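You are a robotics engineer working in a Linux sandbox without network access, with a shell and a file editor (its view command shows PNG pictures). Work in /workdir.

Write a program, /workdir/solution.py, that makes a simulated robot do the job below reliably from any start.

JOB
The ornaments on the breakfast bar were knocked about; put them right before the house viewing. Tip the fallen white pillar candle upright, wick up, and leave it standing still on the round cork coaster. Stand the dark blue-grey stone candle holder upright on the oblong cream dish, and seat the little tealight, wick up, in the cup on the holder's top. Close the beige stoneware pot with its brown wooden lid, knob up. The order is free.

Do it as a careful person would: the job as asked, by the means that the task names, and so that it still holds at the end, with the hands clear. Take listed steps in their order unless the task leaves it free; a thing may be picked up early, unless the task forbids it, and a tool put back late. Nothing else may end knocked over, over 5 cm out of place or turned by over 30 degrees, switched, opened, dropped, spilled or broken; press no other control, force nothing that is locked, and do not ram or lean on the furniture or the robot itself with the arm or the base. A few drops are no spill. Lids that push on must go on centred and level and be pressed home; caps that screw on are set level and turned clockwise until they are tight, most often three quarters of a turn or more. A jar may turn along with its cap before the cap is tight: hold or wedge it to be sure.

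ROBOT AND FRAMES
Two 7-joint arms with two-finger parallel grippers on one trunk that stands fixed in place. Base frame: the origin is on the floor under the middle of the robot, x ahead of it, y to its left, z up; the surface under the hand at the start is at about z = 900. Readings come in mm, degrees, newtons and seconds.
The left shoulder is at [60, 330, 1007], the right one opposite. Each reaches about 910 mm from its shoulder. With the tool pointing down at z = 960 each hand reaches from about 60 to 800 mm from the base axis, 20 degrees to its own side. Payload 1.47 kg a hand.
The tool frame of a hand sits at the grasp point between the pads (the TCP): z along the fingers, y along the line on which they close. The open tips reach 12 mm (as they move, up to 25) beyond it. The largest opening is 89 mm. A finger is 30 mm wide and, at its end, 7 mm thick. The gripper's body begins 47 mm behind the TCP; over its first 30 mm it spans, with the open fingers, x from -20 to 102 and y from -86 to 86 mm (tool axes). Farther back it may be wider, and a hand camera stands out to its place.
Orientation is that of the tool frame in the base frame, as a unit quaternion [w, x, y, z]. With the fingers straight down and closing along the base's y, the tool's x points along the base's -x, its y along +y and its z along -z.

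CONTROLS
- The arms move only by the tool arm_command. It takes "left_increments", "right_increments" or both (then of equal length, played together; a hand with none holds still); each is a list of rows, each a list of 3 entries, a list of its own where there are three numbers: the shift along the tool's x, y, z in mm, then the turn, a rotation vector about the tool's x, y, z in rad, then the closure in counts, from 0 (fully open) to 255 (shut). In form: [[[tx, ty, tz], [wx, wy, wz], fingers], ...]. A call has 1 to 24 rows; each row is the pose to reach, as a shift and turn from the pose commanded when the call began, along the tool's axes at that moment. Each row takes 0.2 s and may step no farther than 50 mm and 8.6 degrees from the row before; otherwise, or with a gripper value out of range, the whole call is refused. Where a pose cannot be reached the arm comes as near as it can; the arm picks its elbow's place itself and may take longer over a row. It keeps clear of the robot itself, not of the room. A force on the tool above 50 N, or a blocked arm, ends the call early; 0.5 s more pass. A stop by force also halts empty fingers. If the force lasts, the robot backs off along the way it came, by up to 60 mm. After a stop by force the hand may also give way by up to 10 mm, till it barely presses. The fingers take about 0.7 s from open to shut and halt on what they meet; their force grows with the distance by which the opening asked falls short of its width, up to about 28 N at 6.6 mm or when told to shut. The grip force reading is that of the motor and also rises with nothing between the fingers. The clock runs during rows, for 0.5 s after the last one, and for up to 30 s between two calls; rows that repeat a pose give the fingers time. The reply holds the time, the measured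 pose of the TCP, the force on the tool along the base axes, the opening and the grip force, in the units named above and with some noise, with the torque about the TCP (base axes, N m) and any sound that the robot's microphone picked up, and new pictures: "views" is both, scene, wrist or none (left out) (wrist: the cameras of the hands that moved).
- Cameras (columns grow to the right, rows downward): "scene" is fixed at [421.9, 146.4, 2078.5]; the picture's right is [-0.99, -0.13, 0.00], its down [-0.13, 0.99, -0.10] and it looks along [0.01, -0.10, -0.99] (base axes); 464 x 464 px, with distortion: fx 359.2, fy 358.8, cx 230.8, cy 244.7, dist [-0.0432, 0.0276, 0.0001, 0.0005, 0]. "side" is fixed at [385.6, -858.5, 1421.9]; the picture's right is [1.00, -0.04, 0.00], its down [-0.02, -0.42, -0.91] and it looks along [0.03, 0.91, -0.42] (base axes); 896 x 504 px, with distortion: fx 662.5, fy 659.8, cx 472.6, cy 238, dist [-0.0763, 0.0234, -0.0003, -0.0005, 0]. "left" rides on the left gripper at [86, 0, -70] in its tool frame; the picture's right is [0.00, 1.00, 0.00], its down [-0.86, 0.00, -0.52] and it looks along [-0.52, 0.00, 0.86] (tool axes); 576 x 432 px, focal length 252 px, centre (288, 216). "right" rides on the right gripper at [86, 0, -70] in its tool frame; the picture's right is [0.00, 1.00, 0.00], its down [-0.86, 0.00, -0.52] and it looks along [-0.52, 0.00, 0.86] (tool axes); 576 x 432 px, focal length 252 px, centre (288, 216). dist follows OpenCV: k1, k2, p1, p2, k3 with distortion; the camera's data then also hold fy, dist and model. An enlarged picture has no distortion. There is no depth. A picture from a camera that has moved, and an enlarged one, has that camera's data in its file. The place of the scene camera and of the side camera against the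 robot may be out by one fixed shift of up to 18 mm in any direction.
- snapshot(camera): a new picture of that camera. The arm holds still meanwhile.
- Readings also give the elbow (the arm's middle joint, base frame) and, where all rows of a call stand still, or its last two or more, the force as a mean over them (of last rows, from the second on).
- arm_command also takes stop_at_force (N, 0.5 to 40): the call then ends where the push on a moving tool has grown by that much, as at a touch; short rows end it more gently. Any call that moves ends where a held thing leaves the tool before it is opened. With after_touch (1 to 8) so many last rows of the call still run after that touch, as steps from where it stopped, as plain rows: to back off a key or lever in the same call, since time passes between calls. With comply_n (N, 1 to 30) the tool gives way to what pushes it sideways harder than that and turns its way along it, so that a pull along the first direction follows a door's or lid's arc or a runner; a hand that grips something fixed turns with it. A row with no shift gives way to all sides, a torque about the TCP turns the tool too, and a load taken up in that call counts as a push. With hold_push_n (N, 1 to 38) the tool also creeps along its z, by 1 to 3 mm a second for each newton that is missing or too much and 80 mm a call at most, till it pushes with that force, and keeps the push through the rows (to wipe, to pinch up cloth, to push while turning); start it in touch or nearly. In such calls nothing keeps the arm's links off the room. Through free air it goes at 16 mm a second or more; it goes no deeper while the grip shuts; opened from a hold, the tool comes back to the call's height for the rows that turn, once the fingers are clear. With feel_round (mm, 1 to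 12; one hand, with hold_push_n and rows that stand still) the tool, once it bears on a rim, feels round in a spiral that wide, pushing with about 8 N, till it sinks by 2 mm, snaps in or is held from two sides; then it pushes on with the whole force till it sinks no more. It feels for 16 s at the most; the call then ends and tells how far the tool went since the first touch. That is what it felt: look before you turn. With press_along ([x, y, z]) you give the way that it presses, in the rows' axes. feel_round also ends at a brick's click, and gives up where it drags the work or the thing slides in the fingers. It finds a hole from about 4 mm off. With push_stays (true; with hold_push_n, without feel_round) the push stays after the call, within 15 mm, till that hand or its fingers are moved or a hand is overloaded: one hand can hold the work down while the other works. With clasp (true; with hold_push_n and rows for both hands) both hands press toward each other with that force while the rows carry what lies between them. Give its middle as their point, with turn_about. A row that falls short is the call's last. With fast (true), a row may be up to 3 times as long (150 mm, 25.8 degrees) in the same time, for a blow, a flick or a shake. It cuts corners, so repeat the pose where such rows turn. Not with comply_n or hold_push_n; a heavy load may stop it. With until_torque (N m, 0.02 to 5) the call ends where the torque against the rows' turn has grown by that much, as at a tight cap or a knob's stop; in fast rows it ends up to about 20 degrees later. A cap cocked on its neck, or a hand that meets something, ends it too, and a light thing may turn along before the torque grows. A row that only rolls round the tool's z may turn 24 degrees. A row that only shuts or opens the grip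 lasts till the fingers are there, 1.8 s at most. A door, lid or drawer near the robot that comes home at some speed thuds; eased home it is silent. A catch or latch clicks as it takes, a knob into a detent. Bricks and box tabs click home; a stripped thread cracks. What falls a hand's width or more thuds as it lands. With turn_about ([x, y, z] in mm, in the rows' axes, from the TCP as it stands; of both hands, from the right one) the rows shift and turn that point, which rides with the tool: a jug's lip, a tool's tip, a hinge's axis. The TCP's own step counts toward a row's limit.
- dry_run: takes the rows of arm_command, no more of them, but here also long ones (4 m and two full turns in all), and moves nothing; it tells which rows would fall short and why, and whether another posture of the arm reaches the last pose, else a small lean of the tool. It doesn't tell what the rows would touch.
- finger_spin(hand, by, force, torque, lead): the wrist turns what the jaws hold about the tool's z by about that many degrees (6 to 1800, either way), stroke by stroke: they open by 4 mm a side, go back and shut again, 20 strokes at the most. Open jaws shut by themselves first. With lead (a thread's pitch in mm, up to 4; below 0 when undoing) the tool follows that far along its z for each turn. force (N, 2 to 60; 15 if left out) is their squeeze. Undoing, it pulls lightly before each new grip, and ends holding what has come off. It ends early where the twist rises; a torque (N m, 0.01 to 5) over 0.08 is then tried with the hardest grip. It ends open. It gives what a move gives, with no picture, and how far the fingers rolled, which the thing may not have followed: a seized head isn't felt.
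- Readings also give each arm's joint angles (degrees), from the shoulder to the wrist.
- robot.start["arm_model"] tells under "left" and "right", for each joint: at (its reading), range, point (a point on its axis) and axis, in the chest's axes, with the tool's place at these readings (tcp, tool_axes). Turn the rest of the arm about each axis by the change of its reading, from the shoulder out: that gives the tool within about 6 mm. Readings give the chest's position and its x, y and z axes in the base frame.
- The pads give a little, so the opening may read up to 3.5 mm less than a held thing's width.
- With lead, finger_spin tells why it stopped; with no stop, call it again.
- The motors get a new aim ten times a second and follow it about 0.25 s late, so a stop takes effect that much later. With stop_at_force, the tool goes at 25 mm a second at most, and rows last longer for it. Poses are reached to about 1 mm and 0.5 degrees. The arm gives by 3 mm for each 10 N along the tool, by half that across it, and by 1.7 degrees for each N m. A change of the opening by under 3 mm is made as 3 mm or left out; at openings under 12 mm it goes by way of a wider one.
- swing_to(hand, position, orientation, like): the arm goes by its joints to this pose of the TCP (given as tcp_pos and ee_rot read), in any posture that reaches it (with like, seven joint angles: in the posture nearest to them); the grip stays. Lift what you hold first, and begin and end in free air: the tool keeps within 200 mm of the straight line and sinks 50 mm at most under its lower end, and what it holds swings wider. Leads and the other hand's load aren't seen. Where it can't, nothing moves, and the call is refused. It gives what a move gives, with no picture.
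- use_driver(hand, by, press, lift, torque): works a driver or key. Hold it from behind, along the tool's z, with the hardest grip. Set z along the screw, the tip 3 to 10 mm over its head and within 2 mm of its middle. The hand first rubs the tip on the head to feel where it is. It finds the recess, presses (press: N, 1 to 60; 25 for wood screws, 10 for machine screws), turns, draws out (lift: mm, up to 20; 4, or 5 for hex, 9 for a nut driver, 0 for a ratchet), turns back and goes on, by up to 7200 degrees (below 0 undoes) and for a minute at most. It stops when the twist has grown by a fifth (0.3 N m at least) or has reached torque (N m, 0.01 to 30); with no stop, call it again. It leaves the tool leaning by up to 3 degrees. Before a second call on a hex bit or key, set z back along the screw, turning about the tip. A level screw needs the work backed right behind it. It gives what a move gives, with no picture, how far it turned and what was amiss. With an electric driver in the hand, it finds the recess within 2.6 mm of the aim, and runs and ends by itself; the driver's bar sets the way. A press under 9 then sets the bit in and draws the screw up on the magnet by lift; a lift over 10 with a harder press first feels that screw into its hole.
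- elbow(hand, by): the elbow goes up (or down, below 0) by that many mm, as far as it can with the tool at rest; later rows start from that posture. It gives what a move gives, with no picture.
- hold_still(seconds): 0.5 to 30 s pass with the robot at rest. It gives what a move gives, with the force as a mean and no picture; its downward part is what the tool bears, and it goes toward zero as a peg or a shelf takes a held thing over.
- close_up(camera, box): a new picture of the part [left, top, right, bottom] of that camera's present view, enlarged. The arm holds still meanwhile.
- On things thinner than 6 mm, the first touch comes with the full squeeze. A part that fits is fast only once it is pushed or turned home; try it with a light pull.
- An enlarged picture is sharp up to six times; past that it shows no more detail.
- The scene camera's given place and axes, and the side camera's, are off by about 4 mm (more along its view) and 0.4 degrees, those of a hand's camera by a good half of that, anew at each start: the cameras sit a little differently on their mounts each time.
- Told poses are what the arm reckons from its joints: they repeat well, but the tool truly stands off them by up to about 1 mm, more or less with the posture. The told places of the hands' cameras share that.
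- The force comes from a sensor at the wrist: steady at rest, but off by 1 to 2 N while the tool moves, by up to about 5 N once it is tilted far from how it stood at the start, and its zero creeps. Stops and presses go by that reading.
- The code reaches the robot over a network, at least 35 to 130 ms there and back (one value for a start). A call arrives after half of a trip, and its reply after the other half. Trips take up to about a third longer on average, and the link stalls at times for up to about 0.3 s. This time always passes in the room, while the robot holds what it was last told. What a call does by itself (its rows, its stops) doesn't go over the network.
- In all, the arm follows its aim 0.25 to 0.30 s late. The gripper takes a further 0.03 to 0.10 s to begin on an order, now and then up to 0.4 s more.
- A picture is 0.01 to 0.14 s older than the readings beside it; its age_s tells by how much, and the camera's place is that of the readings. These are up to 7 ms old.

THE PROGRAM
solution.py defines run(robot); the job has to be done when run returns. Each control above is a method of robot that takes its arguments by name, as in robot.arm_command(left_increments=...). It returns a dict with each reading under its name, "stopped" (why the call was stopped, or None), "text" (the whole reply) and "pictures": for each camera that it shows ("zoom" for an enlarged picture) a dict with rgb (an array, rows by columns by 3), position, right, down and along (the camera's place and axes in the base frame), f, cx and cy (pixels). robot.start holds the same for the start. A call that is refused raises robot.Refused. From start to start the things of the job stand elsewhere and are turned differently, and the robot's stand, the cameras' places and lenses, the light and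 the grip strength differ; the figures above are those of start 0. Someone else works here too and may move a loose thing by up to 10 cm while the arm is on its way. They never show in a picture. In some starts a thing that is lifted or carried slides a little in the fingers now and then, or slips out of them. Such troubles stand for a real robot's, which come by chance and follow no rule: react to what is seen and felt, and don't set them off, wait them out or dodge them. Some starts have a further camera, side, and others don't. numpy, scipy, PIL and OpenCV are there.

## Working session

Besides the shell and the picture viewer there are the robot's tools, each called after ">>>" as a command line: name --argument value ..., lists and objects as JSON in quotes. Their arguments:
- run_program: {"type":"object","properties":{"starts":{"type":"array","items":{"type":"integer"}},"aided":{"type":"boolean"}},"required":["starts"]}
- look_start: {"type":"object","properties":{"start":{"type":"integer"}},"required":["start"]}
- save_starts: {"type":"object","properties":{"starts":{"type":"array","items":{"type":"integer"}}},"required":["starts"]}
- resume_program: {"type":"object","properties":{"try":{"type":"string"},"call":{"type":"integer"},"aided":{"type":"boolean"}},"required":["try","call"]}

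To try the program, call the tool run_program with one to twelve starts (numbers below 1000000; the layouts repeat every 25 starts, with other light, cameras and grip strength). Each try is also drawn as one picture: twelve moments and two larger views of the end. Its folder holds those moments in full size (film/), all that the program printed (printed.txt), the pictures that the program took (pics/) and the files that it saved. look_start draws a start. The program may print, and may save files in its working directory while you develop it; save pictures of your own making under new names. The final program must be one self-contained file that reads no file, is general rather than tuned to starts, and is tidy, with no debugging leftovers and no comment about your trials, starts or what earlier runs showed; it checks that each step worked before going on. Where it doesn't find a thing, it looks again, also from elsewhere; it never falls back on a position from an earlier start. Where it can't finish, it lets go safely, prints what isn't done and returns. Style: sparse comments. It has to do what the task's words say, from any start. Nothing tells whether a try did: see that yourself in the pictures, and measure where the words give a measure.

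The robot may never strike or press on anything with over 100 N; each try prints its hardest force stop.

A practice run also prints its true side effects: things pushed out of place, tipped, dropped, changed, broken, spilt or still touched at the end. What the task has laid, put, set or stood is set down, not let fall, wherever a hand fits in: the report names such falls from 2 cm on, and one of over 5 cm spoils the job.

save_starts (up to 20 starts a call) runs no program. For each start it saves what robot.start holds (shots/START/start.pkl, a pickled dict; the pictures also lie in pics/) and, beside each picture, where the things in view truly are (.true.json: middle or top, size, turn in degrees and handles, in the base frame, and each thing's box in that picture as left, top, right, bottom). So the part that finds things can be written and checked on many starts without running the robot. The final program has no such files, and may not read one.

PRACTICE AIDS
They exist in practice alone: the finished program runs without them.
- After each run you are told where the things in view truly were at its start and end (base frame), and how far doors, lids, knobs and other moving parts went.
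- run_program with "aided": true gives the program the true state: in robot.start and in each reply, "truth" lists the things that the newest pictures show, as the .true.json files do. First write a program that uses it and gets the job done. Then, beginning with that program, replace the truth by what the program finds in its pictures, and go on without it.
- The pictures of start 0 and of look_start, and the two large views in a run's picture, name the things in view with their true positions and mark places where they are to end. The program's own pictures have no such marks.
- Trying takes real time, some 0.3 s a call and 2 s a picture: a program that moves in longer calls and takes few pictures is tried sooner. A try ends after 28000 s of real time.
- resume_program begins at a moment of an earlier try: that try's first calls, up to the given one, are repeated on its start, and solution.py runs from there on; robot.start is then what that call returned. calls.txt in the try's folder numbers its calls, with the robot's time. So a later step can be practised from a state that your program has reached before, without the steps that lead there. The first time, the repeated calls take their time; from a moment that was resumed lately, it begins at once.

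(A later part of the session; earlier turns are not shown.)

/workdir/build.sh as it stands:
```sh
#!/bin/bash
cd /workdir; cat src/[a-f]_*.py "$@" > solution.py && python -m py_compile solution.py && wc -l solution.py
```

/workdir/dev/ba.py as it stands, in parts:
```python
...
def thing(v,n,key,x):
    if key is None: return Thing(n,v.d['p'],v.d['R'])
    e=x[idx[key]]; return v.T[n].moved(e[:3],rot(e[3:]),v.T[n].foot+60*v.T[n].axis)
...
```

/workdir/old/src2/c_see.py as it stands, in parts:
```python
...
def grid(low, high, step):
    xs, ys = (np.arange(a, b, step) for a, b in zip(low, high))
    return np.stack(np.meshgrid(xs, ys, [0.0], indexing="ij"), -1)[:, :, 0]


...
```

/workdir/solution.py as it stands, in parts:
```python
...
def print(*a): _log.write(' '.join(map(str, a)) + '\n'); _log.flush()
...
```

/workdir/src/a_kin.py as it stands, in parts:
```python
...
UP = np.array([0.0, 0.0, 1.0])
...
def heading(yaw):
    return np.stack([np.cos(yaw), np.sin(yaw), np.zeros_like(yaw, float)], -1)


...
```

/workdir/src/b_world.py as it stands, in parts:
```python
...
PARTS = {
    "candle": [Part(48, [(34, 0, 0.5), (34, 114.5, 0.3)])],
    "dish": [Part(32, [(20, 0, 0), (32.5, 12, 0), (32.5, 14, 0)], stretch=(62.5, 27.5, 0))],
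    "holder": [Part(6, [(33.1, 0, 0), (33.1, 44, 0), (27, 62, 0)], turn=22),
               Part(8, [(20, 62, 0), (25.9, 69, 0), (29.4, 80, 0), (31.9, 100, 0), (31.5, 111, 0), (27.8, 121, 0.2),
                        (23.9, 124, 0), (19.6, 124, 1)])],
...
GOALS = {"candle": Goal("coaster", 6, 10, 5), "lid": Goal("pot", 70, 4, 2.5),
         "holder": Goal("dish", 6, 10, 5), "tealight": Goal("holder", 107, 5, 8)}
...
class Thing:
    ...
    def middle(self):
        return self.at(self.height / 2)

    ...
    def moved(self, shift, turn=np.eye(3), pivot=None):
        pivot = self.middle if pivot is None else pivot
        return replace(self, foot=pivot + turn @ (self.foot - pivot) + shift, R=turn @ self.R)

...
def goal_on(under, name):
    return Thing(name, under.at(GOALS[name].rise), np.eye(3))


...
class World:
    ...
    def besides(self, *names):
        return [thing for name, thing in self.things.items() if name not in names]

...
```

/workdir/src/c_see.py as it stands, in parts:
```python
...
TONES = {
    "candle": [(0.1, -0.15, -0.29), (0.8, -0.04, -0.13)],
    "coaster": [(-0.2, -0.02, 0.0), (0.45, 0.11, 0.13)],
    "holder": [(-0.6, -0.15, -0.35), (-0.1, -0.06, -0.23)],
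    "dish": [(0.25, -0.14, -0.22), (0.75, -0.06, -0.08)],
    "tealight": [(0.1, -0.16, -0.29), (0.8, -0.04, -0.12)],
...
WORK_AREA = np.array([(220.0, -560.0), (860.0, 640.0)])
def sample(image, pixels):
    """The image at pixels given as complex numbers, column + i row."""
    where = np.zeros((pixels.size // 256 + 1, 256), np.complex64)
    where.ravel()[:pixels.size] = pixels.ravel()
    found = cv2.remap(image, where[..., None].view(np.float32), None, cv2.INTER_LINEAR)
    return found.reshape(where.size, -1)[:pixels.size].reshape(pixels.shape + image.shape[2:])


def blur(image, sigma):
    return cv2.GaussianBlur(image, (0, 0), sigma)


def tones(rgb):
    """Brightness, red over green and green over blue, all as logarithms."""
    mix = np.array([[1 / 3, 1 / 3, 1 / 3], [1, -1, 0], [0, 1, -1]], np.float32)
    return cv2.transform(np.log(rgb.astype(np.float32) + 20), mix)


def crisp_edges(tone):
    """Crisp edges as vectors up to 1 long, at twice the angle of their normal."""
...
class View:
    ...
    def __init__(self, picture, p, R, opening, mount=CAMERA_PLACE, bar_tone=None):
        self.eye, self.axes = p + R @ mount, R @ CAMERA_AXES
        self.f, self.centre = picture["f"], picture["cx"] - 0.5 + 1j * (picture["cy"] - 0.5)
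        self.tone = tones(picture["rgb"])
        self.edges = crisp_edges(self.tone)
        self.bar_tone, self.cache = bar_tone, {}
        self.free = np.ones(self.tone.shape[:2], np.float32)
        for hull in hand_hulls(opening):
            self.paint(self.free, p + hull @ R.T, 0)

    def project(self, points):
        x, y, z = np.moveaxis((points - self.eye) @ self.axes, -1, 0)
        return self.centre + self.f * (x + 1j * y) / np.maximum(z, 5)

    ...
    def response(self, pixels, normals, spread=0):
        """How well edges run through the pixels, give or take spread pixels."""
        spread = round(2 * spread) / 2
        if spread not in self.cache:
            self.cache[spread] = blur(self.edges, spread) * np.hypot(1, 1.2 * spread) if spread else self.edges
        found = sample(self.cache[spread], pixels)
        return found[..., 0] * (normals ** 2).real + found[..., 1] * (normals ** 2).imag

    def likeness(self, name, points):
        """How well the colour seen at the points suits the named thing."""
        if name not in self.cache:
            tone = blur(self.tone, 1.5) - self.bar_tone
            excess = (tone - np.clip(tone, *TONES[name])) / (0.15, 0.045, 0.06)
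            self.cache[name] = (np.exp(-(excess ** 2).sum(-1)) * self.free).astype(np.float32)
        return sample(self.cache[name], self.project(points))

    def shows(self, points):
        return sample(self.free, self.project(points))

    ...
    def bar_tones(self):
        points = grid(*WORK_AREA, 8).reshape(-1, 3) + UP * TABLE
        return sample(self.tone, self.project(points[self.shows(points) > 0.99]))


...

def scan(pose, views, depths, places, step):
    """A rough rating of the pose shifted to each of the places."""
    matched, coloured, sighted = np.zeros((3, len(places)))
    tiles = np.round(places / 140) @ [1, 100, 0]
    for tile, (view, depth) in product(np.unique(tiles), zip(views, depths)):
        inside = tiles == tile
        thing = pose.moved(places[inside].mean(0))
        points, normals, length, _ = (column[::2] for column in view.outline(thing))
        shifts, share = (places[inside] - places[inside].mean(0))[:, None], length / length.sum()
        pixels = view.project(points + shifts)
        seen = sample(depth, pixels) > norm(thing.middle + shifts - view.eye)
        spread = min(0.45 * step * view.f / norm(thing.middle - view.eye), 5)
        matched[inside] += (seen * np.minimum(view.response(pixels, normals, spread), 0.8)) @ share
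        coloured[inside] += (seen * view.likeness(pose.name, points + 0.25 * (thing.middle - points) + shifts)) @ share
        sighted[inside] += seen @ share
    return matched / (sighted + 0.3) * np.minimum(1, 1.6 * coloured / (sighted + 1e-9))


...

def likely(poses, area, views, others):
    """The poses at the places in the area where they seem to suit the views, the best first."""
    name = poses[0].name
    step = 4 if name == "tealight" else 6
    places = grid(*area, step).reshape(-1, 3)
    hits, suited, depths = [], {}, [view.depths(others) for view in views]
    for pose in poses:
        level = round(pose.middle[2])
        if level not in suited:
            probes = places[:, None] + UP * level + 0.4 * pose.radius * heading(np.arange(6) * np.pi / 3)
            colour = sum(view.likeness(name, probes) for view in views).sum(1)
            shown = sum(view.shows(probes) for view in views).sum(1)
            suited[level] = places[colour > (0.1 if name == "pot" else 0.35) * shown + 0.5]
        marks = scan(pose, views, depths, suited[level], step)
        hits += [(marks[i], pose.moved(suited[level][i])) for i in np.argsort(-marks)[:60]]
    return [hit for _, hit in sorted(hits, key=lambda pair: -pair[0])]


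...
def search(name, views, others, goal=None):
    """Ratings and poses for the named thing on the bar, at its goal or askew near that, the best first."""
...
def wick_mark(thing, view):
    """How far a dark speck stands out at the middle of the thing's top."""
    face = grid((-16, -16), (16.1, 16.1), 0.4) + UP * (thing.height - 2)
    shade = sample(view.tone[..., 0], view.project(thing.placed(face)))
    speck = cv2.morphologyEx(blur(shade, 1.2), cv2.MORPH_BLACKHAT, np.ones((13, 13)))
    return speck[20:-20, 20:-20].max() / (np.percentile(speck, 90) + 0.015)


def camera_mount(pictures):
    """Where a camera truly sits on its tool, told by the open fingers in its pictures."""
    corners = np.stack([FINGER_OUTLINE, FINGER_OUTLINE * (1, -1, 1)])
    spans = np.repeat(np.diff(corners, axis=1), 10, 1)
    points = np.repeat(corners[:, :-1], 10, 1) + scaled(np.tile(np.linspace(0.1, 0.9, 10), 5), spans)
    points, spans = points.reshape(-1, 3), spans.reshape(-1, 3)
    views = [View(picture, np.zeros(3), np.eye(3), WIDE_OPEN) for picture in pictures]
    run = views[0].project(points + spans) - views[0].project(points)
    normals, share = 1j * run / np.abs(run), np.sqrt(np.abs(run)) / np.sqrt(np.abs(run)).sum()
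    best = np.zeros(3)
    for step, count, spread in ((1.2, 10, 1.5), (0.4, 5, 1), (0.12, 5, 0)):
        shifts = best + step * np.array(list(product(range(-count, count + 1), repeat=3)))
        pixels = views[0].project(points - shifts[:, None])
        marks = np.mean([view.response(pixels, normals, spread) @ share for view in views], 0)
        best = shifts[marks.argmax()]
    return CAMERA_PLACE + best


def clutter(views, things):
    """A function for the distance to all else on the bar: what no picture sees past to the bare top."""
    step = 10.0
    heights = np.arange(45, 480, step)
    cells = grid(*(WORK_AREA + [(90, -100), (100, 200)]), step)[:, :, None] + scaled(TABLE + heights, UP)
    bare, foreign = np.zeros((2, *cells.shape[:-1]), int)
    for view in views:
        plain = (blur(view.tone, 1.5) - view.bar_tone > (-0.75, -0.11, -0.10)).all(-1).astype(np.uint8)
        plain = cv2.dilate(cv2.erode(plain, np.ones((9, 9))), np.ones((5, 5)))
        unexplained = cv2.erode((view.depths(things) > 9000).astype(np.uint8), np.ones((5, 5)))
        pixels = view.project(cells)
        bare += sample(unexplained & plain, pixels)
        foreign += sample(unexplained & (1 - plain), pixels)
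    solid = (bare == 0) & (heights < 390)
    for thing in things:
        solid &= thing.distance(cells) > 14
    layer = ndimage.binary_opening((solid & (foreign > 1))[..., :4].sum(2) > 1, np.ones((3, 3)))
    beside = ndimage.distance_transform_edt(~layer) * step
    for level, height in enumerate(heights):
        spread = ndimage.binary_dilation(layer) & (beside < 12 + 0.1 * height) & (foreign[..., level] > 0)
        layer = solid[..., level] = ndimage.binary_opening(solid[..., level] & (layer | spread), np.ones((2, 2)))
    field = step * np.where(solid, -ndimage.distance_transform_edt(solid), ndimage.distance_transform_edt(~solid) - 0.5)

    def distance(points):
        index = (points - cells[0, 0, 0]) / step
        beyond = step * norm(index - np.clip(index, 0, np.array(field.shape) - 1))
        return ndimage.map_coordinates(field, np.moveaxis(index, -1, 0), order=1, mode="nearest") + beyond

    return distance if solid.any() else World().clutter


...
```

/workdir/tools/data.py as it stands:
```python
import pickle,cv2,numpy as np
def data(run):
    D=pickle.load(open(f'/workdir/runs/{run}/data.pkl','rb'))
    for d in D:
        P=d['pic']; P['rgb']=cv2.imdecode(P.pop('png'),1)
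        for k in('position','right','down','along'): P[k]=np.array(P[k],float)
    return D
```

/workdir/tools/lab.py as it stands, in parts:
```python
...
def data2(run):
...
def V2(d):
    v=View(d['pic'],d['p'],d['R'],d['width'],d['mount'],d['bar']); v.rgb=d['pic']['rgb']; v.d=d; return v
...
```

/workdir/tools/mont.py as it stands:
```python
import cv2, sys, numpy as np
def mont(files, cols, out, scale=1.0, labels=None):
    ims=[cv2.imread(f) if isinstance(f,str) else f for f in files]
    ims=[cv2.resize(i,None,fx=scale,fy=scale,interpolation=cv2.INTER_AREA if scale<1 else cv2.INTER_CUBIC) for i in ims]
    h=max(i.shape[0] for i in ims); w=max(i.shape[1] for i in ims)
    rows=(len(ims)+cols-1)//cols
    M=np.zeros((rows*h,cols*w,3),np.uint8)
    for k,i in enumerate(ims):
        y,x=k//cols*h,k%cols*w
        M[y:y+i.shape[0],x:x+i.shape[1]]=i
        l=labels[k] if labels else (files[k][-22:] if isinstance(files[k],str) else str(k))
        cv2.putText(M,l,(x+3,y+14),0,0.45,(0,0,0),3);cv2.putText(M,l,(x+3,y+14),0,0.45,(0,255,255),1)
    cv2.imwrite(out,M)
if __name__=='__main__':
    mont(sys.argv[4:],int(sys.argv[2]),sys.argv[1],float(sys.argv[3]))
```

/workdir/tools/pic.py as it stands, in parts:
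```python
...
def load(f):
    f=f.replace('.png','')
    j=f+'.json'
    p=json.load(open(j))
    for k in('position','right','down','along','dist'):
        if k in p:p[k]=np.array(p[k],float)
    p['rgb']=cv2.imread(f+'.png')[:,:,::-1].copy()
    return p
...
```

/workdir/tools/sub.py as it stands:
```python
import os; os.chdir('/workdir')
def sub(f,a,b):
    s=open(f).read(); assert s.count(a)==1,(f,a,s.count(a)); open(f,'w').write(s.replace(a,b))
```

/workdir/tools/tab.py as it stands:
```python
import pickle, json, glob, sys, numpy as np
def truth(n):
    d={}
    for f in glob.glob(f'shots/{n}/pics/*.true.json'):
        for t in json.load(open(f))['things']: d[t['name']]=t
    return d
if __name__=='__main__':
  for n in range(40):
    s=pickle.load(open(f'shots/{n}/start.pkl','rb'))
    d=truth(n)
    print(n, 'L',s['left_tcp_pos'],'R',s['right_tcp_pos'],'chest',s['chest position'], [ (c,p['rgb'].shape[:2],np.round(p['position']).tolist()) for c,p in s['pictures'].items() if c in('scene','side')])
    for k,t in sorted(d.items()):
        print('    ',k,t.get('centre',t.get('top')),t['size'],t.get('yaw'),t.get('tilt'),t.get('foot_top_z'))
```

```bash
cd /workdir; head -3 src/a_kin.py; sed -i '1i """Puts the ornaments on the breakfast bar right, finding and checking each with the hand cameras."""' src/a_kin.py; ./build.sh; awk 'length>120' solution.py; python - <<'E'
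import ast,re,collections
s=open('solution.py').read()
t=ast.parse(s)
names=set()
for n in ast.walk(t):
    if isinstance(n,(ast.FunctionDef,ast.ClassDef)): names.add(n.name)
    if isinstance(n,ast.Name) and isinstance(n.ctx,ast.Store): names.add(n.id)
    if isinstance(n,ast.Attribute) and isinstance(n.ctx,ast.Store): names.add(n.attr)
    if isinstance(n,ast.arg): names.add(n.arg)
    if isinstance(n,ast.alias): names.add(n.asname or n.name)
print([n for n in names if len(re.findall(r'\b'+n+r'\b',s))<2])
E
grep -nE "open\(|truth|pickle|TODO|debug|start [0-9]" solution.py; grep -n "#" solution.py; python -m pyflakes solution.py 2>&1 | head; head -12 solution.py; cp solution.py old/final_b.py; cp -r src old/src7
```

```text
from contextlib import suppress
from dataclasses import dataclass, replace
from itertools import product
1387 solution.py
[]
166:# Each thing's bulk as discs (radius, from, to) along its axis, measured from its foot.
342:# The outline of an open finger as its camera sees it, in tool axes.
345:# Least and greatest tones of each thing, against those of the bar.
355:# The ratings from which on a thing counts as seen: anywhere, and where it is expected.
357:# How far up the pads a held thing pivots, the slack of its fit, and the slides, swings and rolls to start from.
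745:# One grasp cannot turn the lid right over: it is let go at a lean from which it settles knob up.
750:# Tool poses to look from, as x, y, z, yaw and tilt for the left hand; the right hand mirrors them.
756:# Costs from here on mean a collision or a pose out of reach.
772:        # The fingers never lean toward the top, which is to come up; the camera should not see it end-on.
python3.13: No module named pyflakes
"""Puts the ornaments on the breakfast bar right, finding and checking each with the hand cameras."""
from contextlib import suppress
from dataclasses import dataclass, replace
from itertools import product

import cv2
import numpy as np
from scipy import ndimage
from scipy.spatial.transform import Rotation

TABLE = 900.0
UP = np.array([0.0, 0.0, 1.0])
```

>>> run_program --starts '[112,113,114,115,116,117,118,119,120,121,122,123]' --aided false

```text
start 112: the simulator could not run this start; take another

start 113: the simulator could not run this start; take another

start 114: the simulator could not run this start; take another

start 115: the program ran to its end; ended at 444 s after 179 calls; force stops 0; side effects: none; picture: runs/033_start115/film.png
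truly, at the start (base frame, mm): pillar candle middle [606.0, 56.0, 934.0], turned -2.0 degrees; coaster middle [610.0, 360.0, 903.0], turned -90.0 degrees; stone candle holder middle [734.0, -322.0, 962.0], turned -68.0 degrees; butter dish middle [415.0, 212.0, 908.0], turned -178.0 degrees; tealight middle [576.0, 270.0, 908.0], turned -22.0 degrees; candle holder cup top [734.0, -322.0, 1007.0], turned -90.0 degrees; wooden lid middle [600.0, -85.0, 916.0], turned -89.0 degrees; stoneware pot middle [447.0, 431.0, 937.0], turned -37.0 degrees
truly, at the end (base frame, mm): pillar candle middle [610.0, 360.0, 965.0], turned -82.0 degrees; coaster middle [610.0, 360.0, 903.0], turned -90.0 degrees; stone candle holder middle [416.0, 212.0, 968.0], turned -27.0 degrees; butter dish middle [415.0, 212.0, 908.0], turned -178.0 degrees; tealight middle [416.0, 211.0, 1022.0], turned -22.0 degrees; candle holder cup top [416.0, 212.0, 1013.0], turned -49.0 degrees; wooden lid middle [448.0, 432.0, 986.0], turned -88.0 degrees; stoneware pot middle [447.0, 431.0, 937.0], turned -38.0 degrees; leaf bunch middle [800.0, -370.0, 1092.0], turned -90.0 degrees
truly, parts that move: kettle switch turns from 0 (shut) to 14 (open) degrees: 0 at the start, 0 to 0 on the way, 0 at the end
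Setback: the lid is not where it was seen
All is in place.

start 116: the program ran to its end; ended at 339 s after 151 calls; force stops 0; side effects: none; picture: runs/033_start116/film.png
truly, at the start (base frame, mm): pillar candle middle [605.0, 56.0, 946.0], turned 32.0 degrees; coaster middle [550.0, 400.0, 903.0], turned 78.0 degrees; stone candle holder middle [734.0, -322.0, 962.0], turned -68.0 degrees; butter dish middle [635.0, 72.0, 908.0], turned 1.0 degrees; tealight middle [614.0, 198.0, 908.0], turned -22.0 degrees; candle holder cup top [734.0, -322.0, 1007.0], turned -90.0 degrees; wooden lid middle [600.0, -85.0, 916.0], turned -89.0 degrees; stoneware pot middle [420.0, 358.0, 937.0], turned 60.0 degrees
truly, at the end (base frame, mm): pillar candle middle [551.0, 399.0, 965.0], turned -82.0 degrees; coaster middle [550.0, 400.0, 903.0], turned 78.0 degrees; stone candle holder middle [637.0, 73.0, 968.0], turned -45.0 degrees; butter dish middle [635.0, 72.0, 908.0], turned 1.0 degrees; tealight middle [636.0, 73.0, 1022.0], turned -21.0 degrees; candle holder cup top [637.0, 73.0, 1013.0], turned -67.0 degrees; wooden lid middle [421.0, 358.0, 986.0], turned -90.0 degrees; stoneware pot middle [420.0, 358.0, 937.0], turned 60.0 degrees; leaf bunch middle [800.0, -370.0, 1092.0], turned -90.0 degrees
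truly, parts that move: kettle switch turns from 0 (shut) to 14 (open) degrees: 0 at the start, 0 to 0 on the way, 0 at the end
All is in place.

start 117: the program ran to its end; ended at 466 s after 188 calls; force stops 0; side effects: none; picture: runs/033_start117/film.png
truly, at the start (base frame, mm): pillar candle middle [615.0, -21.0, 947.0], turned -28.0 degrees; coaster middle [545.0, 539.0, 903.0], turned -152.0 degrees; stone candle holder middle [734.0, -372.0, 962.0], turned -68.0 degrees; butter dish middle [632.0, 54.0, 908.0], turned -14.0 degrees; tealight middle [597.0, 319.0, 908.0], turned -47.0 degrees; candle holder cup top [734.0, -372.0, 1007.0], turned -90.0 degrees; wooden lid middle [600.0, -135.0, 916.0], turned -89.0 degrees; stoneware pot middle [363.0, 68.0, 937.0], turned 139.0 degrees
truly, at the end (base frame, mm): pillar candle middle [545.0, 539.0, 965.0], turned -65.0 degrees; coaster middle [545.0, 539.0, 903.0], turned -152.0 degrees; stone candle holder middle [633.0, 57.0, 968.0], turned -24.0 degrees; butter dish middle [632.0, 54.0, 908.0], turned -14.0 degrees; tealight middle [634.0, 59.0, 1022.0], turned -42.0 degrees; candle holder cup top [633.0, 57.0, 1013.0], turned -46.0 degrees; wooden lid middle [362.0, 68.0, 986.0], turned -88.0 degrees; stoneware pot middle [363.0, 68.0, 937.0], turned 139.0 degrees; leaf bunch middle [800.0, -420.0, 1092.0], turned -90.0 degrees
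truly, parts that move: kettle switch turns from 0 (shut) to 14 (open) degrees: 0 at the start, 0 to 0 on the way, 0 at the end
Setback: the lid is not where it was seen
All is in place.

start 118: the simulator could not run this start; take another

start 119: the simulator could not run this start; take another

start 120: the program ran to its end; ended at 446 s after 178 calls; force stops 0; side effects: none; picture: runs/033_start120/film.png
truly, at the start (base frame, mm): pillar candle middle [556.0, -45.0, 934.0], turned -2.0 degrees; coaster middle [612.0, 69.0, 903.0], turned -92.0 degrees; stone candle holder middle [684.0, -422.0, 962.0], turned -68.0 degrees; butter dish middle [389.0, -98.0, 908.0], turned 115.0 degrees; tealight middle [368.0, 189.0, 908.0], turned 31.0 degrees; candle holder cup top [684.0, -422.0, 1007.0], turned -90.0 degrees; wooden lid middle [550.0, -185.0, 916.0], turned -89.0 degrees; stoneware pot middle [404.0, 356.0, 937.0], turned 166.0 degrees
truly, at the end (base frame, mm): pillar candle middle [612.0, 69.0, 965.0], turned -122.0 degrees; coaster middle [611.0, 68.0, 903.0], turned -92.0 degrees; stone candle holder middle [389.0, -99.0, 968.0], turned -8.0 degrees; butter dish middle [389.0, -98.0, 908.0], turned 115.0 degrees; tealight middle [388.0, -99.0, 1022.0], turned 30.0 degrees; candle holder cup top [389.0, -99.0, 1013.0], turned -30.0 degrees; wooden lid middle [405.0, 357.0, 986.0], turned -91.0 degrees; stoneware pot middle [404.0, 356.0, 937.0], turned 166.0 degrees; leaf bunch middle [750.0, -470.0, 1092.0], turned -90.0 degrees; sugar bowl lid middle [680.0, 520.0, 976.0], turned -90.0 degrees; teaspoon middle [615.0, 410.0, 907.0], turned -82.0 degrees
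truly, parts that move: kettle switch turns from 0 (shut) to 14 (open) degrees: 0 at the start, 0 to 0 on the way, 0 at the end
Setback: the lid is not where it was seen
All is in place.

start 121: the simulator could not run this start; take another

start 122: the program ran to its end; ended at 348 s after 150 calls; force stops 0; side effects: none; picture: runs/033_start122/film.png
truly, at the start (base frame, mm): pillar candle middle [556.0, -45.0, 934.0], turned -2.0 degrees; coaster middle [576.0, 146.0, 903.0], turned -152.0 degrees; stone candle holder middle [684.0, -422.0, 962.0], turned -68.0 degrees; butter dish middle [310.0, -110.0, 908.0], turned -57.0 degrees; tealight middle [626.0, -15.0, 908.0], turned -57.0 degrees; candle holder cup top [684.0, -422.0, 1007.0], turned -90.0 degrees; wooden lid middle [550.0, -185.0, 916.0], turned -89.0 degrees; stoneware pot middle [416.0, 188.0, 937.0], turned 86.0 degrees
truly, at the end (base frame, mm): pillar candle middle [576.0, 148.0, 965.0], turned -92.0 degrees; coaster middle [576.0, 145.0, 903.0], turned -152.0 degrees; stone candle holder middle [309.0, -109.0, 968.0], turned 34.0 degrees; butter dish middle [310.0, -110.0, 908.0], turned -57.0 degrees; tealight middle [309.0, -109.0, 1022.0], turned -56.0 degrees; candle holder cup top [309.0, -109.0, 1013.0], turned 12.0 degrees; wooden lid middle [416.0, 187.0, 986.0], turned -67.0 degrees; stoneware pot middle [416.0, 188.0, 937.0], turned 86.0 degrees; leaf bunch middle [750.0, -470.0, 1092.0], turned -90.0 degrees; sugar bowl lid middle [680.0, 520.0, 976.0], turned -90.0 degrees; teaspoon middle [615.0, 410.0, 907.0], turned -82.0 degrees
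All is in place.

start 123: the program ran to its end; ended at 460 s after 183 calls; force stops 0; side effects: none; picture: runs/033_start123/film.png
truly, at the start (base frame, mm): pillar candle middle [634.0, -1.0, 934.0], turned -2.0 degrees; coaster middle [488.0, 487.0, 903.0], turned -164.0 degrees; stone candle holder middle [734.0, -372.0, 962.0], turned -68.0 degrees; butter dish middle [363.0, -81.0, 908.0], turned -12.0 degrees; tealight middle [495.0, 12.0, 908.0], turned 179.0 degrees; candle holder cup top [734.0, -372.0, 1007.0], turned -90.0 degrees; wooden lid middle [600.0, -135.0, 916.0], turned -89.0 degrees; stoneware pot middle [319.0, 149.0, 937.0], turned -175.0 degrees
truly, at the end (base frame, mm): pillar candle middle [488.0, 486.0, 965.0], turned -35.0 degrees; coaster middle [488.0, 487.0, 903.0], turned -164.0 degrees; stone candle holder middle [363.0, -81.0, 968.0], turned 15.0 degrees; butter dish middle [363.0, -81.0, 908.0], turned -12.0 degrees; tealight middle [362.0, -81.0, 1022.0], turned 180.0 degrees; candle holder cup top [363.0, -81.0, 1013.0], turned -7.0 degrees; wooden lid middle [319.0, 149.0, 986.0], turned -85.0 degrees; stoneware pot middle [319.0, 149.0, 937.0], turned -175.0 degrees; leaf bunch middle [800.0, -420.0, 1092.0], turned -90.0 degrees
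truly, parts that move: kettle switch turns from 0 (shut) to 14 (open) degrees: 0 at the start, 0 to 0 on the way, 0 at the end
Setback: the lid is not where it was seen
All is in place.
```

```bash
cd /workdir; for s in 112 113 114 118 119 121; do echo "== $s"; ls -la runs/033_start$s 2>&1 | head -12; done; for s in 102 103 105; do ls -la runs/028_start$s | head; done; ls runs/033_start115; free -m
```

```text
== 112
total 80
drwxr-xr-x   4 agent agent  4096 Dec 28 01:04 .
drwxr-xr-x 185 agent agent  4096 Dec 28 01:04 ..
drwxr-xr-x   2 agent agent  4096 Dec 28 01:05 .link
drwxr-xr-x   2 agent agent  4096 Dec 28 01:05 pics
-rw-r--r--   1 agent agent     0 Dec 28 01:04 printed.txt
-rw-r--r--   1 agent agent 64302 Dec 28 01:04 solution.py
== 113
total 80
drwxr-xr-x   4 agent agent  4096 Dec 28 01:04 .
drwxr-xr-x 185 agent agent  4096 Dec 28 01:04 ..
drwxr-xr-x   2 agent agent  4096 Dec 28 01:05 .link
drwxr-xr-x   2 agent agent  4096 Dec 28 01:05 pics
-rw-r--r--   1 agent agent     0 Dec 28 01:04 printed.txt
-rw-r--r--   1 agent agent 64302 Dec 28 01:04 solution.py
== 114
total 80
drwxr-xr-x   4 agent agent  4096 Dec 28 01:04 .
drwxr-xr-x 185 agent agent  4096 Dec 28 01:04 ..
drwxr-xr-x   2 agent agent  4096 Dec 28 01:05 .link
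drwxr-xr-x   2 agent agent  4096 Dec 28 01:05 pics
-rw-r--r--   1 agent agent     0 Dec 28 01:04 printed.txt
-rw-r--r--   1 agent agent 64302 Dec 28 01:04 solution.py
== 118
total 80
drwxr-xr-x   4 agent agent  4096 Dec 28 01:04 .
drwxr-xr-x 185 agent agent  4096 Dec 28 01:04 ..
drwxr-xr-x   2 agent agent  4096 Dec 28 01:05 .link
drwxr-xr-x   2 agent agent  4096 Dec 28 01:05 pics
-rw-r--r--   1 agent agent     0 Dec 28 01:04 printed.txt
-rw-r--r--   1 agent agent 64302 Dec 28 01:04 solution.py
== 119
total 80
drwxr-xr-x   4 agent agent  4096 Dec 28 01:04 .
drwxr-xr-x 185 agent agent  4096 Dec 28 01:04 ..
drwxr-xr-x   2 agent agent  4096 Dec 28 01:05 .link
drwxr-xr-x   2 agent agent  4096 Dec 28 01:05 pics
-rw-r--r--   1 agent agent     0 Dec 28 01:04 printed.txt
-rw-r--r--   1 agent agent 64302 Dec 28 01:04 solution.py
== 121
total 80
drwxr-xr-x   4 agent agent  4096 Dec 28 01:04 .
drwxr-xr-x 185 agent agent  4096 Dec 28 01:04 ..
drwxr-xr-x   2 agent agent  4096 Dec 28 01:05 .link
drwxr-xr-x   2 agent agent  4096 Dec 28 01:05 pics
-rw-r--r--   1 agent agent     0 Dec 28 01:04 printed.txt
-rw-r--r--   1 agent agent 64302 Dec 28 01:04 solution.py
total 80
drwxr-xr-x   4 agent agent  4096 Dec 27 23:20 .
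drwxr-xr-x 185 agent agent  4096 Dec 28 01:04 ..
drwxr-xr-x   2 agent agent  4096 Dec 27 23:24 .link
drwxr-xr-x   2 agent agent  4096 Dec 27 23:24 pics
-rw-r--r--   1 agent agent     0 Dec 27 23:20 printed.txt
-rw-r--r--   1 agent agent 62856 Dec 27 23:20 solution.py
total 80
drwxr-xr-x   4 agent agent  4096 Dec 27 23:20 .
drwxr-xr-x 185 agent agent  4096 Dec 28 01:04 ..
drwxr-xr-x   2 agent agent  4096 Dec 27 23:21 .link
drwxr-xr-x   2 agent agent  4096 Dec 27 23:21 pics
-rw-r--r--   1 agent agent     0 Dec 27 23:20 printed.txt
-rw-r--r--   1 agent agent 62856 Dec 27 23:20 solution.py
total 80
drwxr-xr-x   4 agent agent  4096 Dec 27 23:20 .
drwxr-xr-x 185 agent agent  4096 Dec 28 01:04 ..
drwxr-xr-x   2 agent agent  4096 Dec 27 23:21 .link
drwxr-xr-x   2 agent agent  4096 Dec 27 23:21 pics
-rw-r--r--   1 agent agent     0 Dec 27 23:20 printed.txt
-rw-r--r--   1 agent agent 62856 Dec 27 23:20 solution.py
calls.txt
film
film.png
pics
printed.txt
solution.py
               total        used        free      shared  buff/cache   available
Mem:            3984         383        3170          13         668        3601
Swap:              0           0           0
```

View /workdir/runs/033_start117/film.png

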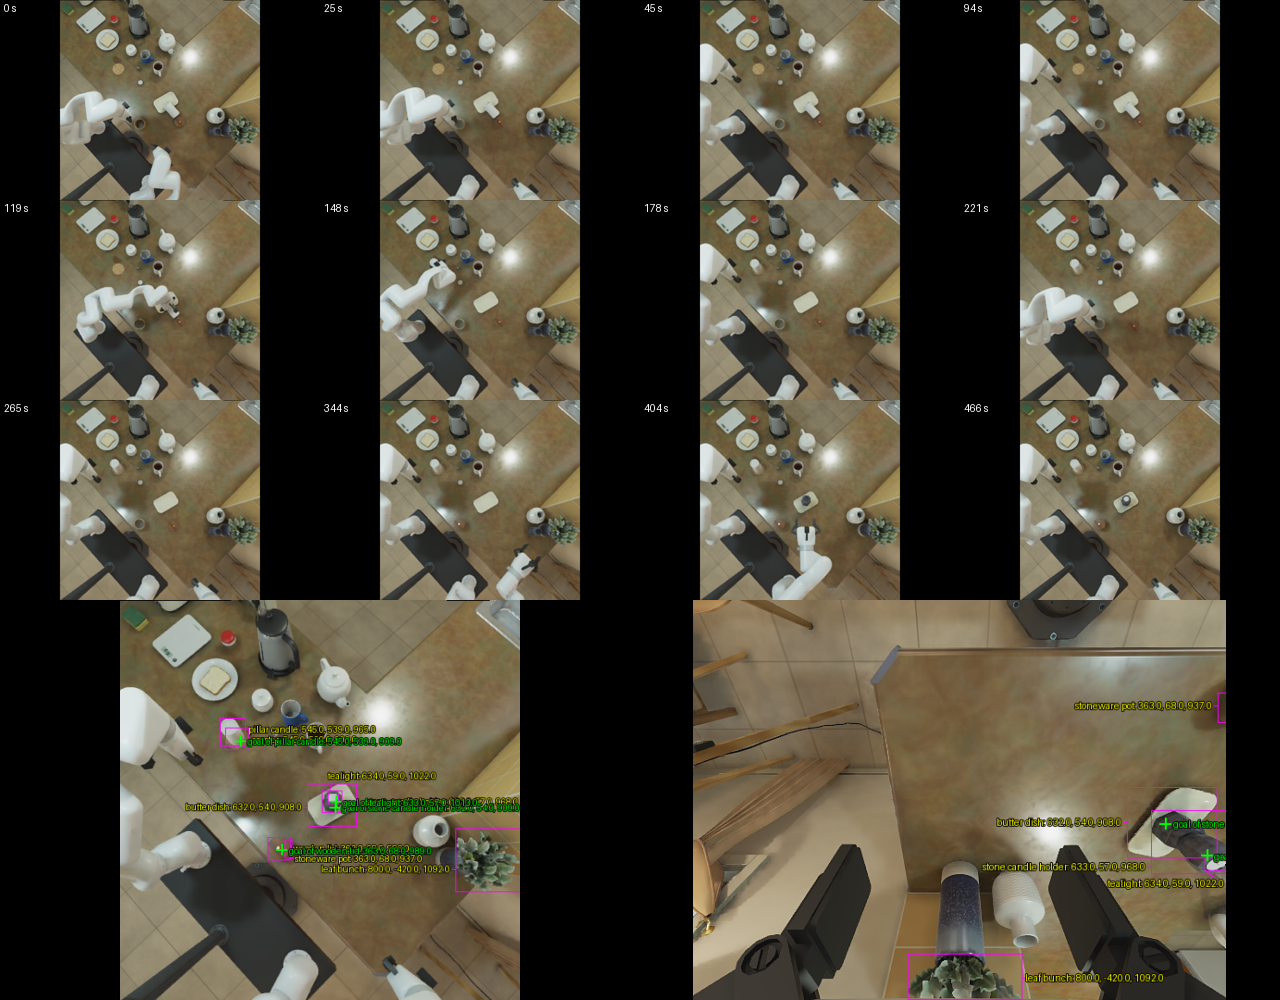

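```bash
cd /workdir; for s in 112 113 114 118 119 121; do echo "== $s: $(ls runs/033_start$s/pics | wc -l) files"; ls -lat --time-style=full-iso runs/033_start$s/pics | head -4 | cut -c24-; done; for s in 102 103 105; do echo "== $s: $(ls runs/028_start$s/pics | wc -l)"; ls -t runs/028_start$s/pics | head -2; done; ls runs/033_start115/pics | head -40 | tr '\n' ' '; head -40 runs/033_start115/calls.txt | cut -c1-100
```

```text
== 112: 32 files

t   4096 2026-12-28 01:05:40.603667903 +0000 .
t   4096 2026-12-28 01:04:54.831585864 +0000 ..
t    193 1970-01-01 00:00:00.000000000 +0000 000_left.json
== 113: 32 files

t   4096 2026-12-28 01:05:11.696620616 +0000 .
t   4096 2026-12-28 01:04:27.655584871 +0000 ..
t    194 1970-01-01 00:00:00.000000000 +0000 000_left.json
== 114: 32 files

t   4096 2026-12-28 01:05:41.347944519 +0000 .
t   4096 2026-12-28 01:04:54.507585852 +0000 ..
t    192 1970-01-01 00:00:00.000000000 +0000 000_left.json
== 118: 32 files

t   4096 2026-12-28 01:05:37.792031401 +0000 .
t   4096 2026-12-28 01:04:52.131585766 +0000 ..
t    190 1970-01-01 00:00:00.000000000 +0000 000_left.json
== 119: 32 files

t   4096 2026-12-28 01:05:10.472321009 +0000 .
t   4096 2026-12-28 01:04:27.431584863 +0000 ..
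t    194 1970-01-01 00:00:00.000000000 +0000 000_left.json
== 121: 32 files

t   4096 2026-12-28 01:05:09.671833767 +0000 .
t   4096 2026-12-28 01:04:25.751584801 +0000 ..
t    190 1970-01-01 00:00:00.000000000 +0000 000_left.json
== 102: 44
000_left.json
000_left.png
== 103: 32
000_left.json
000_left.png
== 105: 32
000_left.json
000_left.png
000_left.json 000_left.png 000_right.json 000_right.png 000_scene.json 000_scene.png 000_side.json 000_side.png 001_left.json 001_left.png 004_left.json 004_left.png 005_right.json 005_right.png 008_right.json 008_right.png 009_left.json 009_left.png 010_right.json 010_right.png 013_left.json 013_left.png 018_right.json 018_right.png 022_left.json 022_left.png 025_left.json 025_left.png 029_right.json 029_right.png 031_right.json 031_right.png 034_left.json 034_left.png 035_zoom.json 035_zoom.png 036_right.json 036_right.png 037_zoom.json 037_zoom.png 1 0.1 s snapshot
2 6.7 s swing_to
3 6.8 s snapshot
4 7.3 s snapshot
5 13.9 s swing_to
6 14.0 s snapshot
7 14.3 s snapshot
8 14.4 s snapshot
9 21.1 s swing_to
10 21.2 s snapshot
11 27.9 s swing_to
12 34.6 s swing_to
13 34.7 s snapshot
14 41.4 s swing_to
15 44.9 s swing_to
16 45.0 s snapshot
17 47.0 s swing_to
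18 47.1 s snapshot
19 50.9 s swing_to
20 54.2 s swing_to
21 54.3 s snapshot
22 56.3 s swing_to
23 56.4 s snapshot
24 60.2 s swing_to
25 60.3 s snapshot
26 61.3 s close_up
27 62.0 s snapshot
28 62.6 s close_up
29 80.8 s swing_to
30 82.3 s arm_command
31 94.3 s arm_command
32 94.7 s snapshot
33 98.8 s arm_command
34 99.1 s snapshot
35 101.1 s arm_command
36 103.2 s arm_command
37 103.5 s snapshot
38 106.5 s arm_command
39 106.9 s snapshot
40 110.9 s arm_command
```

```bash
cd /workdir; cat dev/t25.py; cat tools/lab.py | head -60
```

```text
exec(open('/workdir/tools/lab.py').read())
MID = dict(candle=59.5, coaster=3, holder=62, dish=8, tealight=8, lid=16, pot=37)
# run:name:lastview
for a in sys.argv[1:]:
    run,name,n=a.split(':'); n=int(n); D=data2(run); S=[]
    while not D[n]['tag']=='survey' or D[n]['zoom']: n-=1
    while D[n]['tag'].startswith('survey') and len(S)<8 and n>0:
        if D[n]['tag']=='survey': S.append(D[n])
        n-=1
    V=[V2(d) for d in S]; T={k:true_thing(k,t) for k,t in S[0]['truth'].items()}; t=S[0]['truth'][name]
    t0=time.time(); F=search(name,V,[v for k,v in T.items() if k!=name and not(k=='candle' and v.lean>30)],goal_on(T[GOALS[name].onto],name)); th=F[0][1]
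    print(a,len(V),f'{time.time()-t0:.0f}s',np.array([f[0] for f in F]),'err',th.at(MID[name])-t['centre'],f"lean {th.lean:.1f}/{t['tilt']} yaw {(np.degrees(bearing(th.R[:,0]))+22-t['yaw'])%180:.0f}")
import sys,glob,pickle,time,json
sys.path.insert(0,'/workdir/tools')
from data import data
from mont import mont
exec(''.join(open(f).read() for f in sorted(glob.glob('/workdir/src/[a-f]_*.py'))))
np.set_printoptions(precision=2,suppress=True,linewidth=200)
def true_thing(n,t,ax=None):
    tilt=np.radians(t['tilt']); ax=heading(np.radians(89.))*np.sin(tilt)+UP*np.cos(tilt) if ax is None else ax
    th=Thing(n,np.array(t['centre'],float),rot(turning(UP,ax))@rot(UP*np.radians(t['yaw']-(22 if n=='holder' else 0))))
    th.foot=th.foot-ax*dict(candle=59.5,coaster=3,holder=62,dish=8,tealight=8.5,lid=16,pot=37.5)[n]
    if n in('pot','tealight'): th.foot[2]+=.5
    return th
def view_of(d,mount=None):
    v=View(d['pic'],d['p'],d['R'],d['width'],CAMERA_PLACE if mount is None else mount); v.rgb=d['pic']['rgb']; v.d=d; return v
def draw(v,things,s=2,others=(),box=None,im=None):
    im=cv2.resize((255*(v.rgb[:,:,::-1]/255.)**.75).astype('uint8') if im is None else im,None,fx=s,fy=s,interpolation=cv2.INTER_CUBIC)
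    for th in things:
        P,n,l,seen=v.outline(th,[o for o in others if o.name!=th.name]); px=v.project(P)
        for z,k in zip(px,seen):
            if abs(z)<3000: cv2.circle(im,(int((z.real+.5)*s),int((z.imag+.5)*s)),1,(0,255,0) if k else (0,0,255),-1)
    if box is not None: im=im[box[1]*s:box[3]*s,box[0]*s:box[2]*s]
    return im

from tab import truth
NAMES={'pillar candle':'candle','coaster':'coaster','stone candle holder':'holder','butter dish':'dish','tealight':'tealight','wooden lid':'lid','stoneware pot':'pot'}
def start_views(n):
    s=pickle.load(open(f'/workdir/shots/{n}/start.pkl','rb')); T={NAMES[k]:t for k,t in truth(n).items() if k in NAMES}
    return [dict(tag='start',side=side,p=np.array(s[side+'_tcp_pos']),R=Rotation.from_quat(np.roll(s[side+'_ee_rot'],-1)).as_matrix(),width=88.8,held=None,pic=s['pictures'][side],truth=T) for side in('left','right')]
def tabletone(v):
    px=v.project(grid(*WORK_AREA,8).reshape(-1,3)+UP*TABLE); ok=sample(v.free,px)>.99
    return np.median(sample(v.tone,px[ok]),0)
def prepared(D,tag='survey'):
    out={}
    for side in('left','right'):
        S=[d for d in D if d['tag']==tag and d['side']==side]; m=camera_mount([d['pic'] for d in S])
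        out[side]=(m,np.mean([tabletone(view_of(d,m)) for d in S],0))
    V=[]
    for d in D:
        v=view_of(d,out[d['side']][0]); v.bar_tone=out[d['side']][1]; V.append(v)
    return V
def data2(run):
    D=[]
    with open(f'/workdir/runs/{run}/data2.pkl','rb') as f:
        while True:
            try: D.append(pickle.load(f))
            except EOFError: break
    cal={d['side']:(d['mount'],d['bar']) for d in D if d['bar'] is not None}
    for d in D:
        d['pic']['rgb']=cv2.imdecode(d['pic'].pop('png'),1); d['mount'],d['bar']=cal[d['side']]
    return D
def V2(d):
    v=View(d['pic'],d['p'],d['R'],d['width'],d['mount'],d['bar']); v.rgb=d['pic']['rgb']; v.d=d; return v
def things_of(d): return {k:Thing(k,*t) for k,t in d['things'].items()}
def bgr(d): return (255*(d['pic']['rgb'][:,:,::-1]/255.)**.75).astype('uint8')
```

```bash
cd /workdir
cat > dev/t41.py <<'E'
exec(open('/workdir/tools/lab.py').read())
out=[]
for run in ('032_start91','032_start97'):
    D=data2(run)[:12]
    out.append(camera_mount([d['pic'] for d in D[:2]]))
    V=[V2(d) for d in D[4:12]]; W=World()
    for name in PARTS:
        under=name in GOALS and W.things.get(GOALS[name].onto)
        F=search(name,V,W.besides(name),under and goal_on(under,name)); W.things[name]=F[0][1]
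        out.append(np.array([[m,*t.foot] for m,t in F]))
    out.append(clutter(V,W.besides())(grid(*WORK_AREA,40)+UP*980))
pickle.dump(out,open(sys.argv[1],'wb')); print(time.process_time())
E
export OMP_NUM_THREADS=1; python dev/t41.py /tmp/before.pkl
cat > /tmp/ed.py <<'E'
exec(open('/workdir/tools/sub.py').read())
f='src/c_see.py'
sub(f,'''        self.tone = tones(picture["rgb"])
        self.edges = crisp_edges(self.tone)
        self.bar_tone, self.cache = bar_tone, {}
        self.free = np.ones(self.tone.shape[:2], np.float32)
''','''        self.rgb, self.bar_tone = picture["rgb"], bar_tone
        self.edges = crisp_edges(tones(self.rgb))
        self.blurred, self.suiting = {}, {}
        self.free = np.ones(self.rgb.shape[:2], np.float32)
''')
sub(f,'''        if spread not in self.cache:
            self.cache[spread] = blur(self.edges, spread) * np.hypot(1, 1.2 * spread) if spread else self.edges
        found = sample(self.cache[spread], pixels)
''','''        if spread and spread not in self.blurred:
            self.blurred[spread] = blur(self.edges, spread) * float(np.hypot(1, 1.2 * spread))
        found = sample(self.blurred.get(spread, self.edges), pixels)
''')
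sub(f,'''        if name not in self.cache:
            tone = blur(self.tone, 1.5) - self.bar_tone
            excess = (tone - np.clip(tone, *TONES[name])) / (0.15, 0.045, 0.06)
            self.cache[name] = (np.exp(-(excess ** 2).sum(-1)) * self.free).astype(np.float32)
        return sample(self.cache[name], self.project(points))
''','''        if name not in self.suiting:
            tone = self.against_bar()
            excess = (tone - np.clip(tone, *np.float32(TONES[name]))) / np.float32([0.15, 0.045, 0.06])
            self.suiting = {name: np.exp(-(excess ** 2).sum(-1)) * self.free}
        return sample(self.suiting[name], self.project(points))

    def against_bar(self):
        return blur(tones(self.rgb), 1.5) - self.bar_tone
''')
sub(f,'''return sample(self.tone, self.project(points[self''','''return sample(tones(self.rgb), self.project(points[self''')
sub(f,'''sample(view.tone[..., 0], view''','''sample(tones(view.rgb)[..., 0], view''')
sub(f,'''(blur(view.tone, 1.5) - view.bar_tone > ''','''(view.against_bar() > ''')
sub(f,'''def scan(pose, views, depths, places, step):
    """A rough rating of the pose shifted to each of the places."""
    matched, coloured, sighted = np.zeros((3, len(places)))
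    tiles = np.round(places / 140) @ [1, 100, 0]
    for tile, (view, depth) in product(np.unique(tiles), zip(views, depths)):
''','''def scan(pose, view, depth, places, step):
    """For the pose shifted to each of the places, the shares of its outline that match, suit and are in sight."""
    matched, coloured, sighted = shares = np.zeros((3, len(places)), np.float32)
    tiles = np.round(places / 140) @ [1, 100, 0]
    for tile in np.unique(tiles):
''')
sub(f,'''        matched[inside] += (seen * np.minimum(view.response(pixels, normals, spread), 0.8)) @ share
        coloured[inside] += (seen * view.likeness(pose.name, points + 0.25 * (thing.middle - points) + shifts)) @ share
        sighted[inside] += seen @ share
    return matched / (sighted + 0.3) * np.minimum(1, 1.6 * coloured / (sighted + 1e-9))
''','''        matched[inside] = (seen * np.minimum(view.response(pixels, normals, spread), 0.8)) @ share
        coloured[inside] = (seen * view.likeness(pose.name, points + 0.25 * (thing.middle - points) + shifts)) @ share
        sighted[inside] = seen @ share
    return shares
''')
sub(f,'''def likely(poses, area, views, others):
    """The poses at the places in the area where they seem to suit the views, the best first."""
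    name = poses[0].name
    step = 4 if name == "tealight" else 6
    places = grid(*area, step).reshape(-1, 3)
    hits, suited, depths = [], {}, [view.depths(others) for view in views]
    for pose in poses:
        level = round(pose.middle[2])
        if level not in suited:
            probes = places[:, None] + UP * level + 0.4 * pose.radius * heading(np.arange(6) * np.pi / 3)
            colour = sum(view.likeness(name, probes) for view in views).sum(1)
            shown = sum(view.shows(probes) for view in views).sum(1)
            suited[level] = places[colour > (0.1 if name == "pot" else 0.35) * shown + 0.5]
        marks = scan(pose, views, depths, suited[level], step)
        hits += [(marks[i], pose.moved(suited[level][i])) for i in np.argsort(-marks)[:60]]
''','''def tinted(thing, level, places, views):
    """Those of the places that have the thing's colour at that level."""
    excess = np.zeros(len(places))
    for view, aside in product(views, 0.4 * thing.radius * heading(np.arange(6) * np.pi / 3)):
        probes = places + UP * level + aside
        excess += view.likeness(thing.name, probes) - (0.1 if thing.name == "pot" else 0.35) * view.shows(probes)
    return places[excess > 0.5]


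def likely(poses, area, views, others):
    """The poses at the places in the area where they seem to suit the views, the best first."""
    step = 4 if poses[0].name == "tealight" else 6
    levels = [round(pose.middle[2]) for pose in poses]
    places = {level: tinted(poses[0], level, grid(*area, step).reshape(-1, 3), views) for level in set(levels)}
    totals = [np.zeros((3, len(places[level])), np.float32) for level in levels]
    for view in views:
        depth = view.depths(others)
        for pose, level, total in zip(poses, levels, totals):
            total += scan(pose, view, depth, places[level], step)
        view.blurred.clear()
    hits = []
    for pose, level, (matched, coloured, sighted) in zip(poses, levels, totals):
        marks = matched / (sighted + 0.3) * np.minimum(1, 1.6 * coloured / (sighted + 1e-9))
        hits += [(marks[i], pose.moved(places[level][i])) for i in np.argsort(-marks)[:60]]
''')
sub(f,'''        pixels = views[0].project(points - shifts[:, None])
        marks = np.mean([view.response(pixels, normals, spread) @ share for view in views], 0)
        best = shifts[marks.argmax()]
''','''        marks = [sum(view.response(view.project(points - batch[:, None]), normals, spread) @ share for view in views)
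                 for batch in np.array_split(shifts, 10)]
        best = shifts[np.concatenate(marks).argmax()]
''')
sub(f,'''    bare, foreign = np.zeros((2, *cells.shape[:-1]), int)
''','''    bare, foreign = np.zeros((2, *cells.shape[:-1]), np.uint8)
''')
sub(f,'''        pixels = view.project(cells)
        bare +=''','''        pixels = np.array([view.project(row) for row in cells])
        bare +=''')
sub(f,'''        solid &= thing.distance(cells) > 14
''','''        solid &= [thing.distance(row) > 14 for row in cells]
''')
sub(f,'''    field = step * np.where(solid, -ndimage.distance_transform_edt(solid), ndimage.distance_transform_edt(~solid) - 0.5)

    def distance(points):
        index = (points - cells[0, 0, 0]) / step
''','''    field = step * np.where(solid, -ndimage.distance_transform_edt(solid), ndimage.distance_transform_edt(~solid) - 0.5)
    origin = cells[0, 0, 0].copy()

    def distance(points):
        index = (points - origin) / step
''')
E
python /tmp/ed.py; grep -n "\.tone\b" src/*.py; python dev/t41.py /tmp/after.pkl; python - <<'E'
import pickle,numpy as np
a,b=[pickle.load(open(f'/tmp/{n}.pkl','rb')) for n in('before','after')]
print([float('%.3g'%np.abs(x-y).max()) if x.shape==y.shape else 'shape' for x,y in zip(a,b)])
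E
python dev/t40.py 032_start90
```

```text
62.782100482
71.98500114
[0.0, 0.0, 9.23e-10, 2.69e-12, 0.0, 7.81e-10, 7.28e-09, 2.34e-10, 0.0, 0.0, 0.0, 0.0, 1.06e-14, 0.0, 1.96e-09, 1.43e-08, 5.16e-10, 0.0]
bare                     VmHWM: 12940 VmRSS: 12940 traced now/peak MB 0 0 
imports                  VmHWM: 86920 VmRSS: 86820 traced now/peak MB 0 0 0.3s
data                     VmHWM: 97884 VmRSS: 97884 traced now/peak MB 0 0 0.4s
['survey', 'survey', 'survey', 'survey', 'survey', 'survey', 'survey', 'survey', 'survey', 'survey', 'survey', 'survey', 'survey/wick_vote']
mount                    VmHWM: 135108 VmRSS: 135108 traced now/peak MB 0 32 0.6s
views                    VmHWM: 155276 VmRSS: 155276 traced now/peak MB 24 50 0.8s
clutter                  VmHWM: 178328 VmRSS: 161916 traced now/peak MB 24 68 1.0s
candle 0.66              VmHWM: 178328 VmRSS: 163164 traced now/peak MB 32 44 16.5s
dish 0.73                VmHWM: 178328 VmRSS: 163164 traced now/peak MB 32 43 21.7s
holder 0.51              VmHWM: 178328 VmRSS: 164128 traced now/peak MB 32 43 31.9s
pot 0.50                 VmHWM: 178328 VmRSS: 164128 traced now/peak MB 32 45 34.8s
coaster 0.50             VmHWM: 178328 VmRSS: 164128 traced now/peak MB 32 43 36.8s
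lid 0.47                 VmHWM: 178328 VmRSS: 164128 traced now/peak MB 32 46 51.2s
tealight 0.56            VmHWM: 178328 VmRSS: 164128 traced now/peak MB 32 45 53.6s
clutter                  VmHWM: 197344 VmRSS: 154200 traced now/peak MB 32 76 54.1s
```

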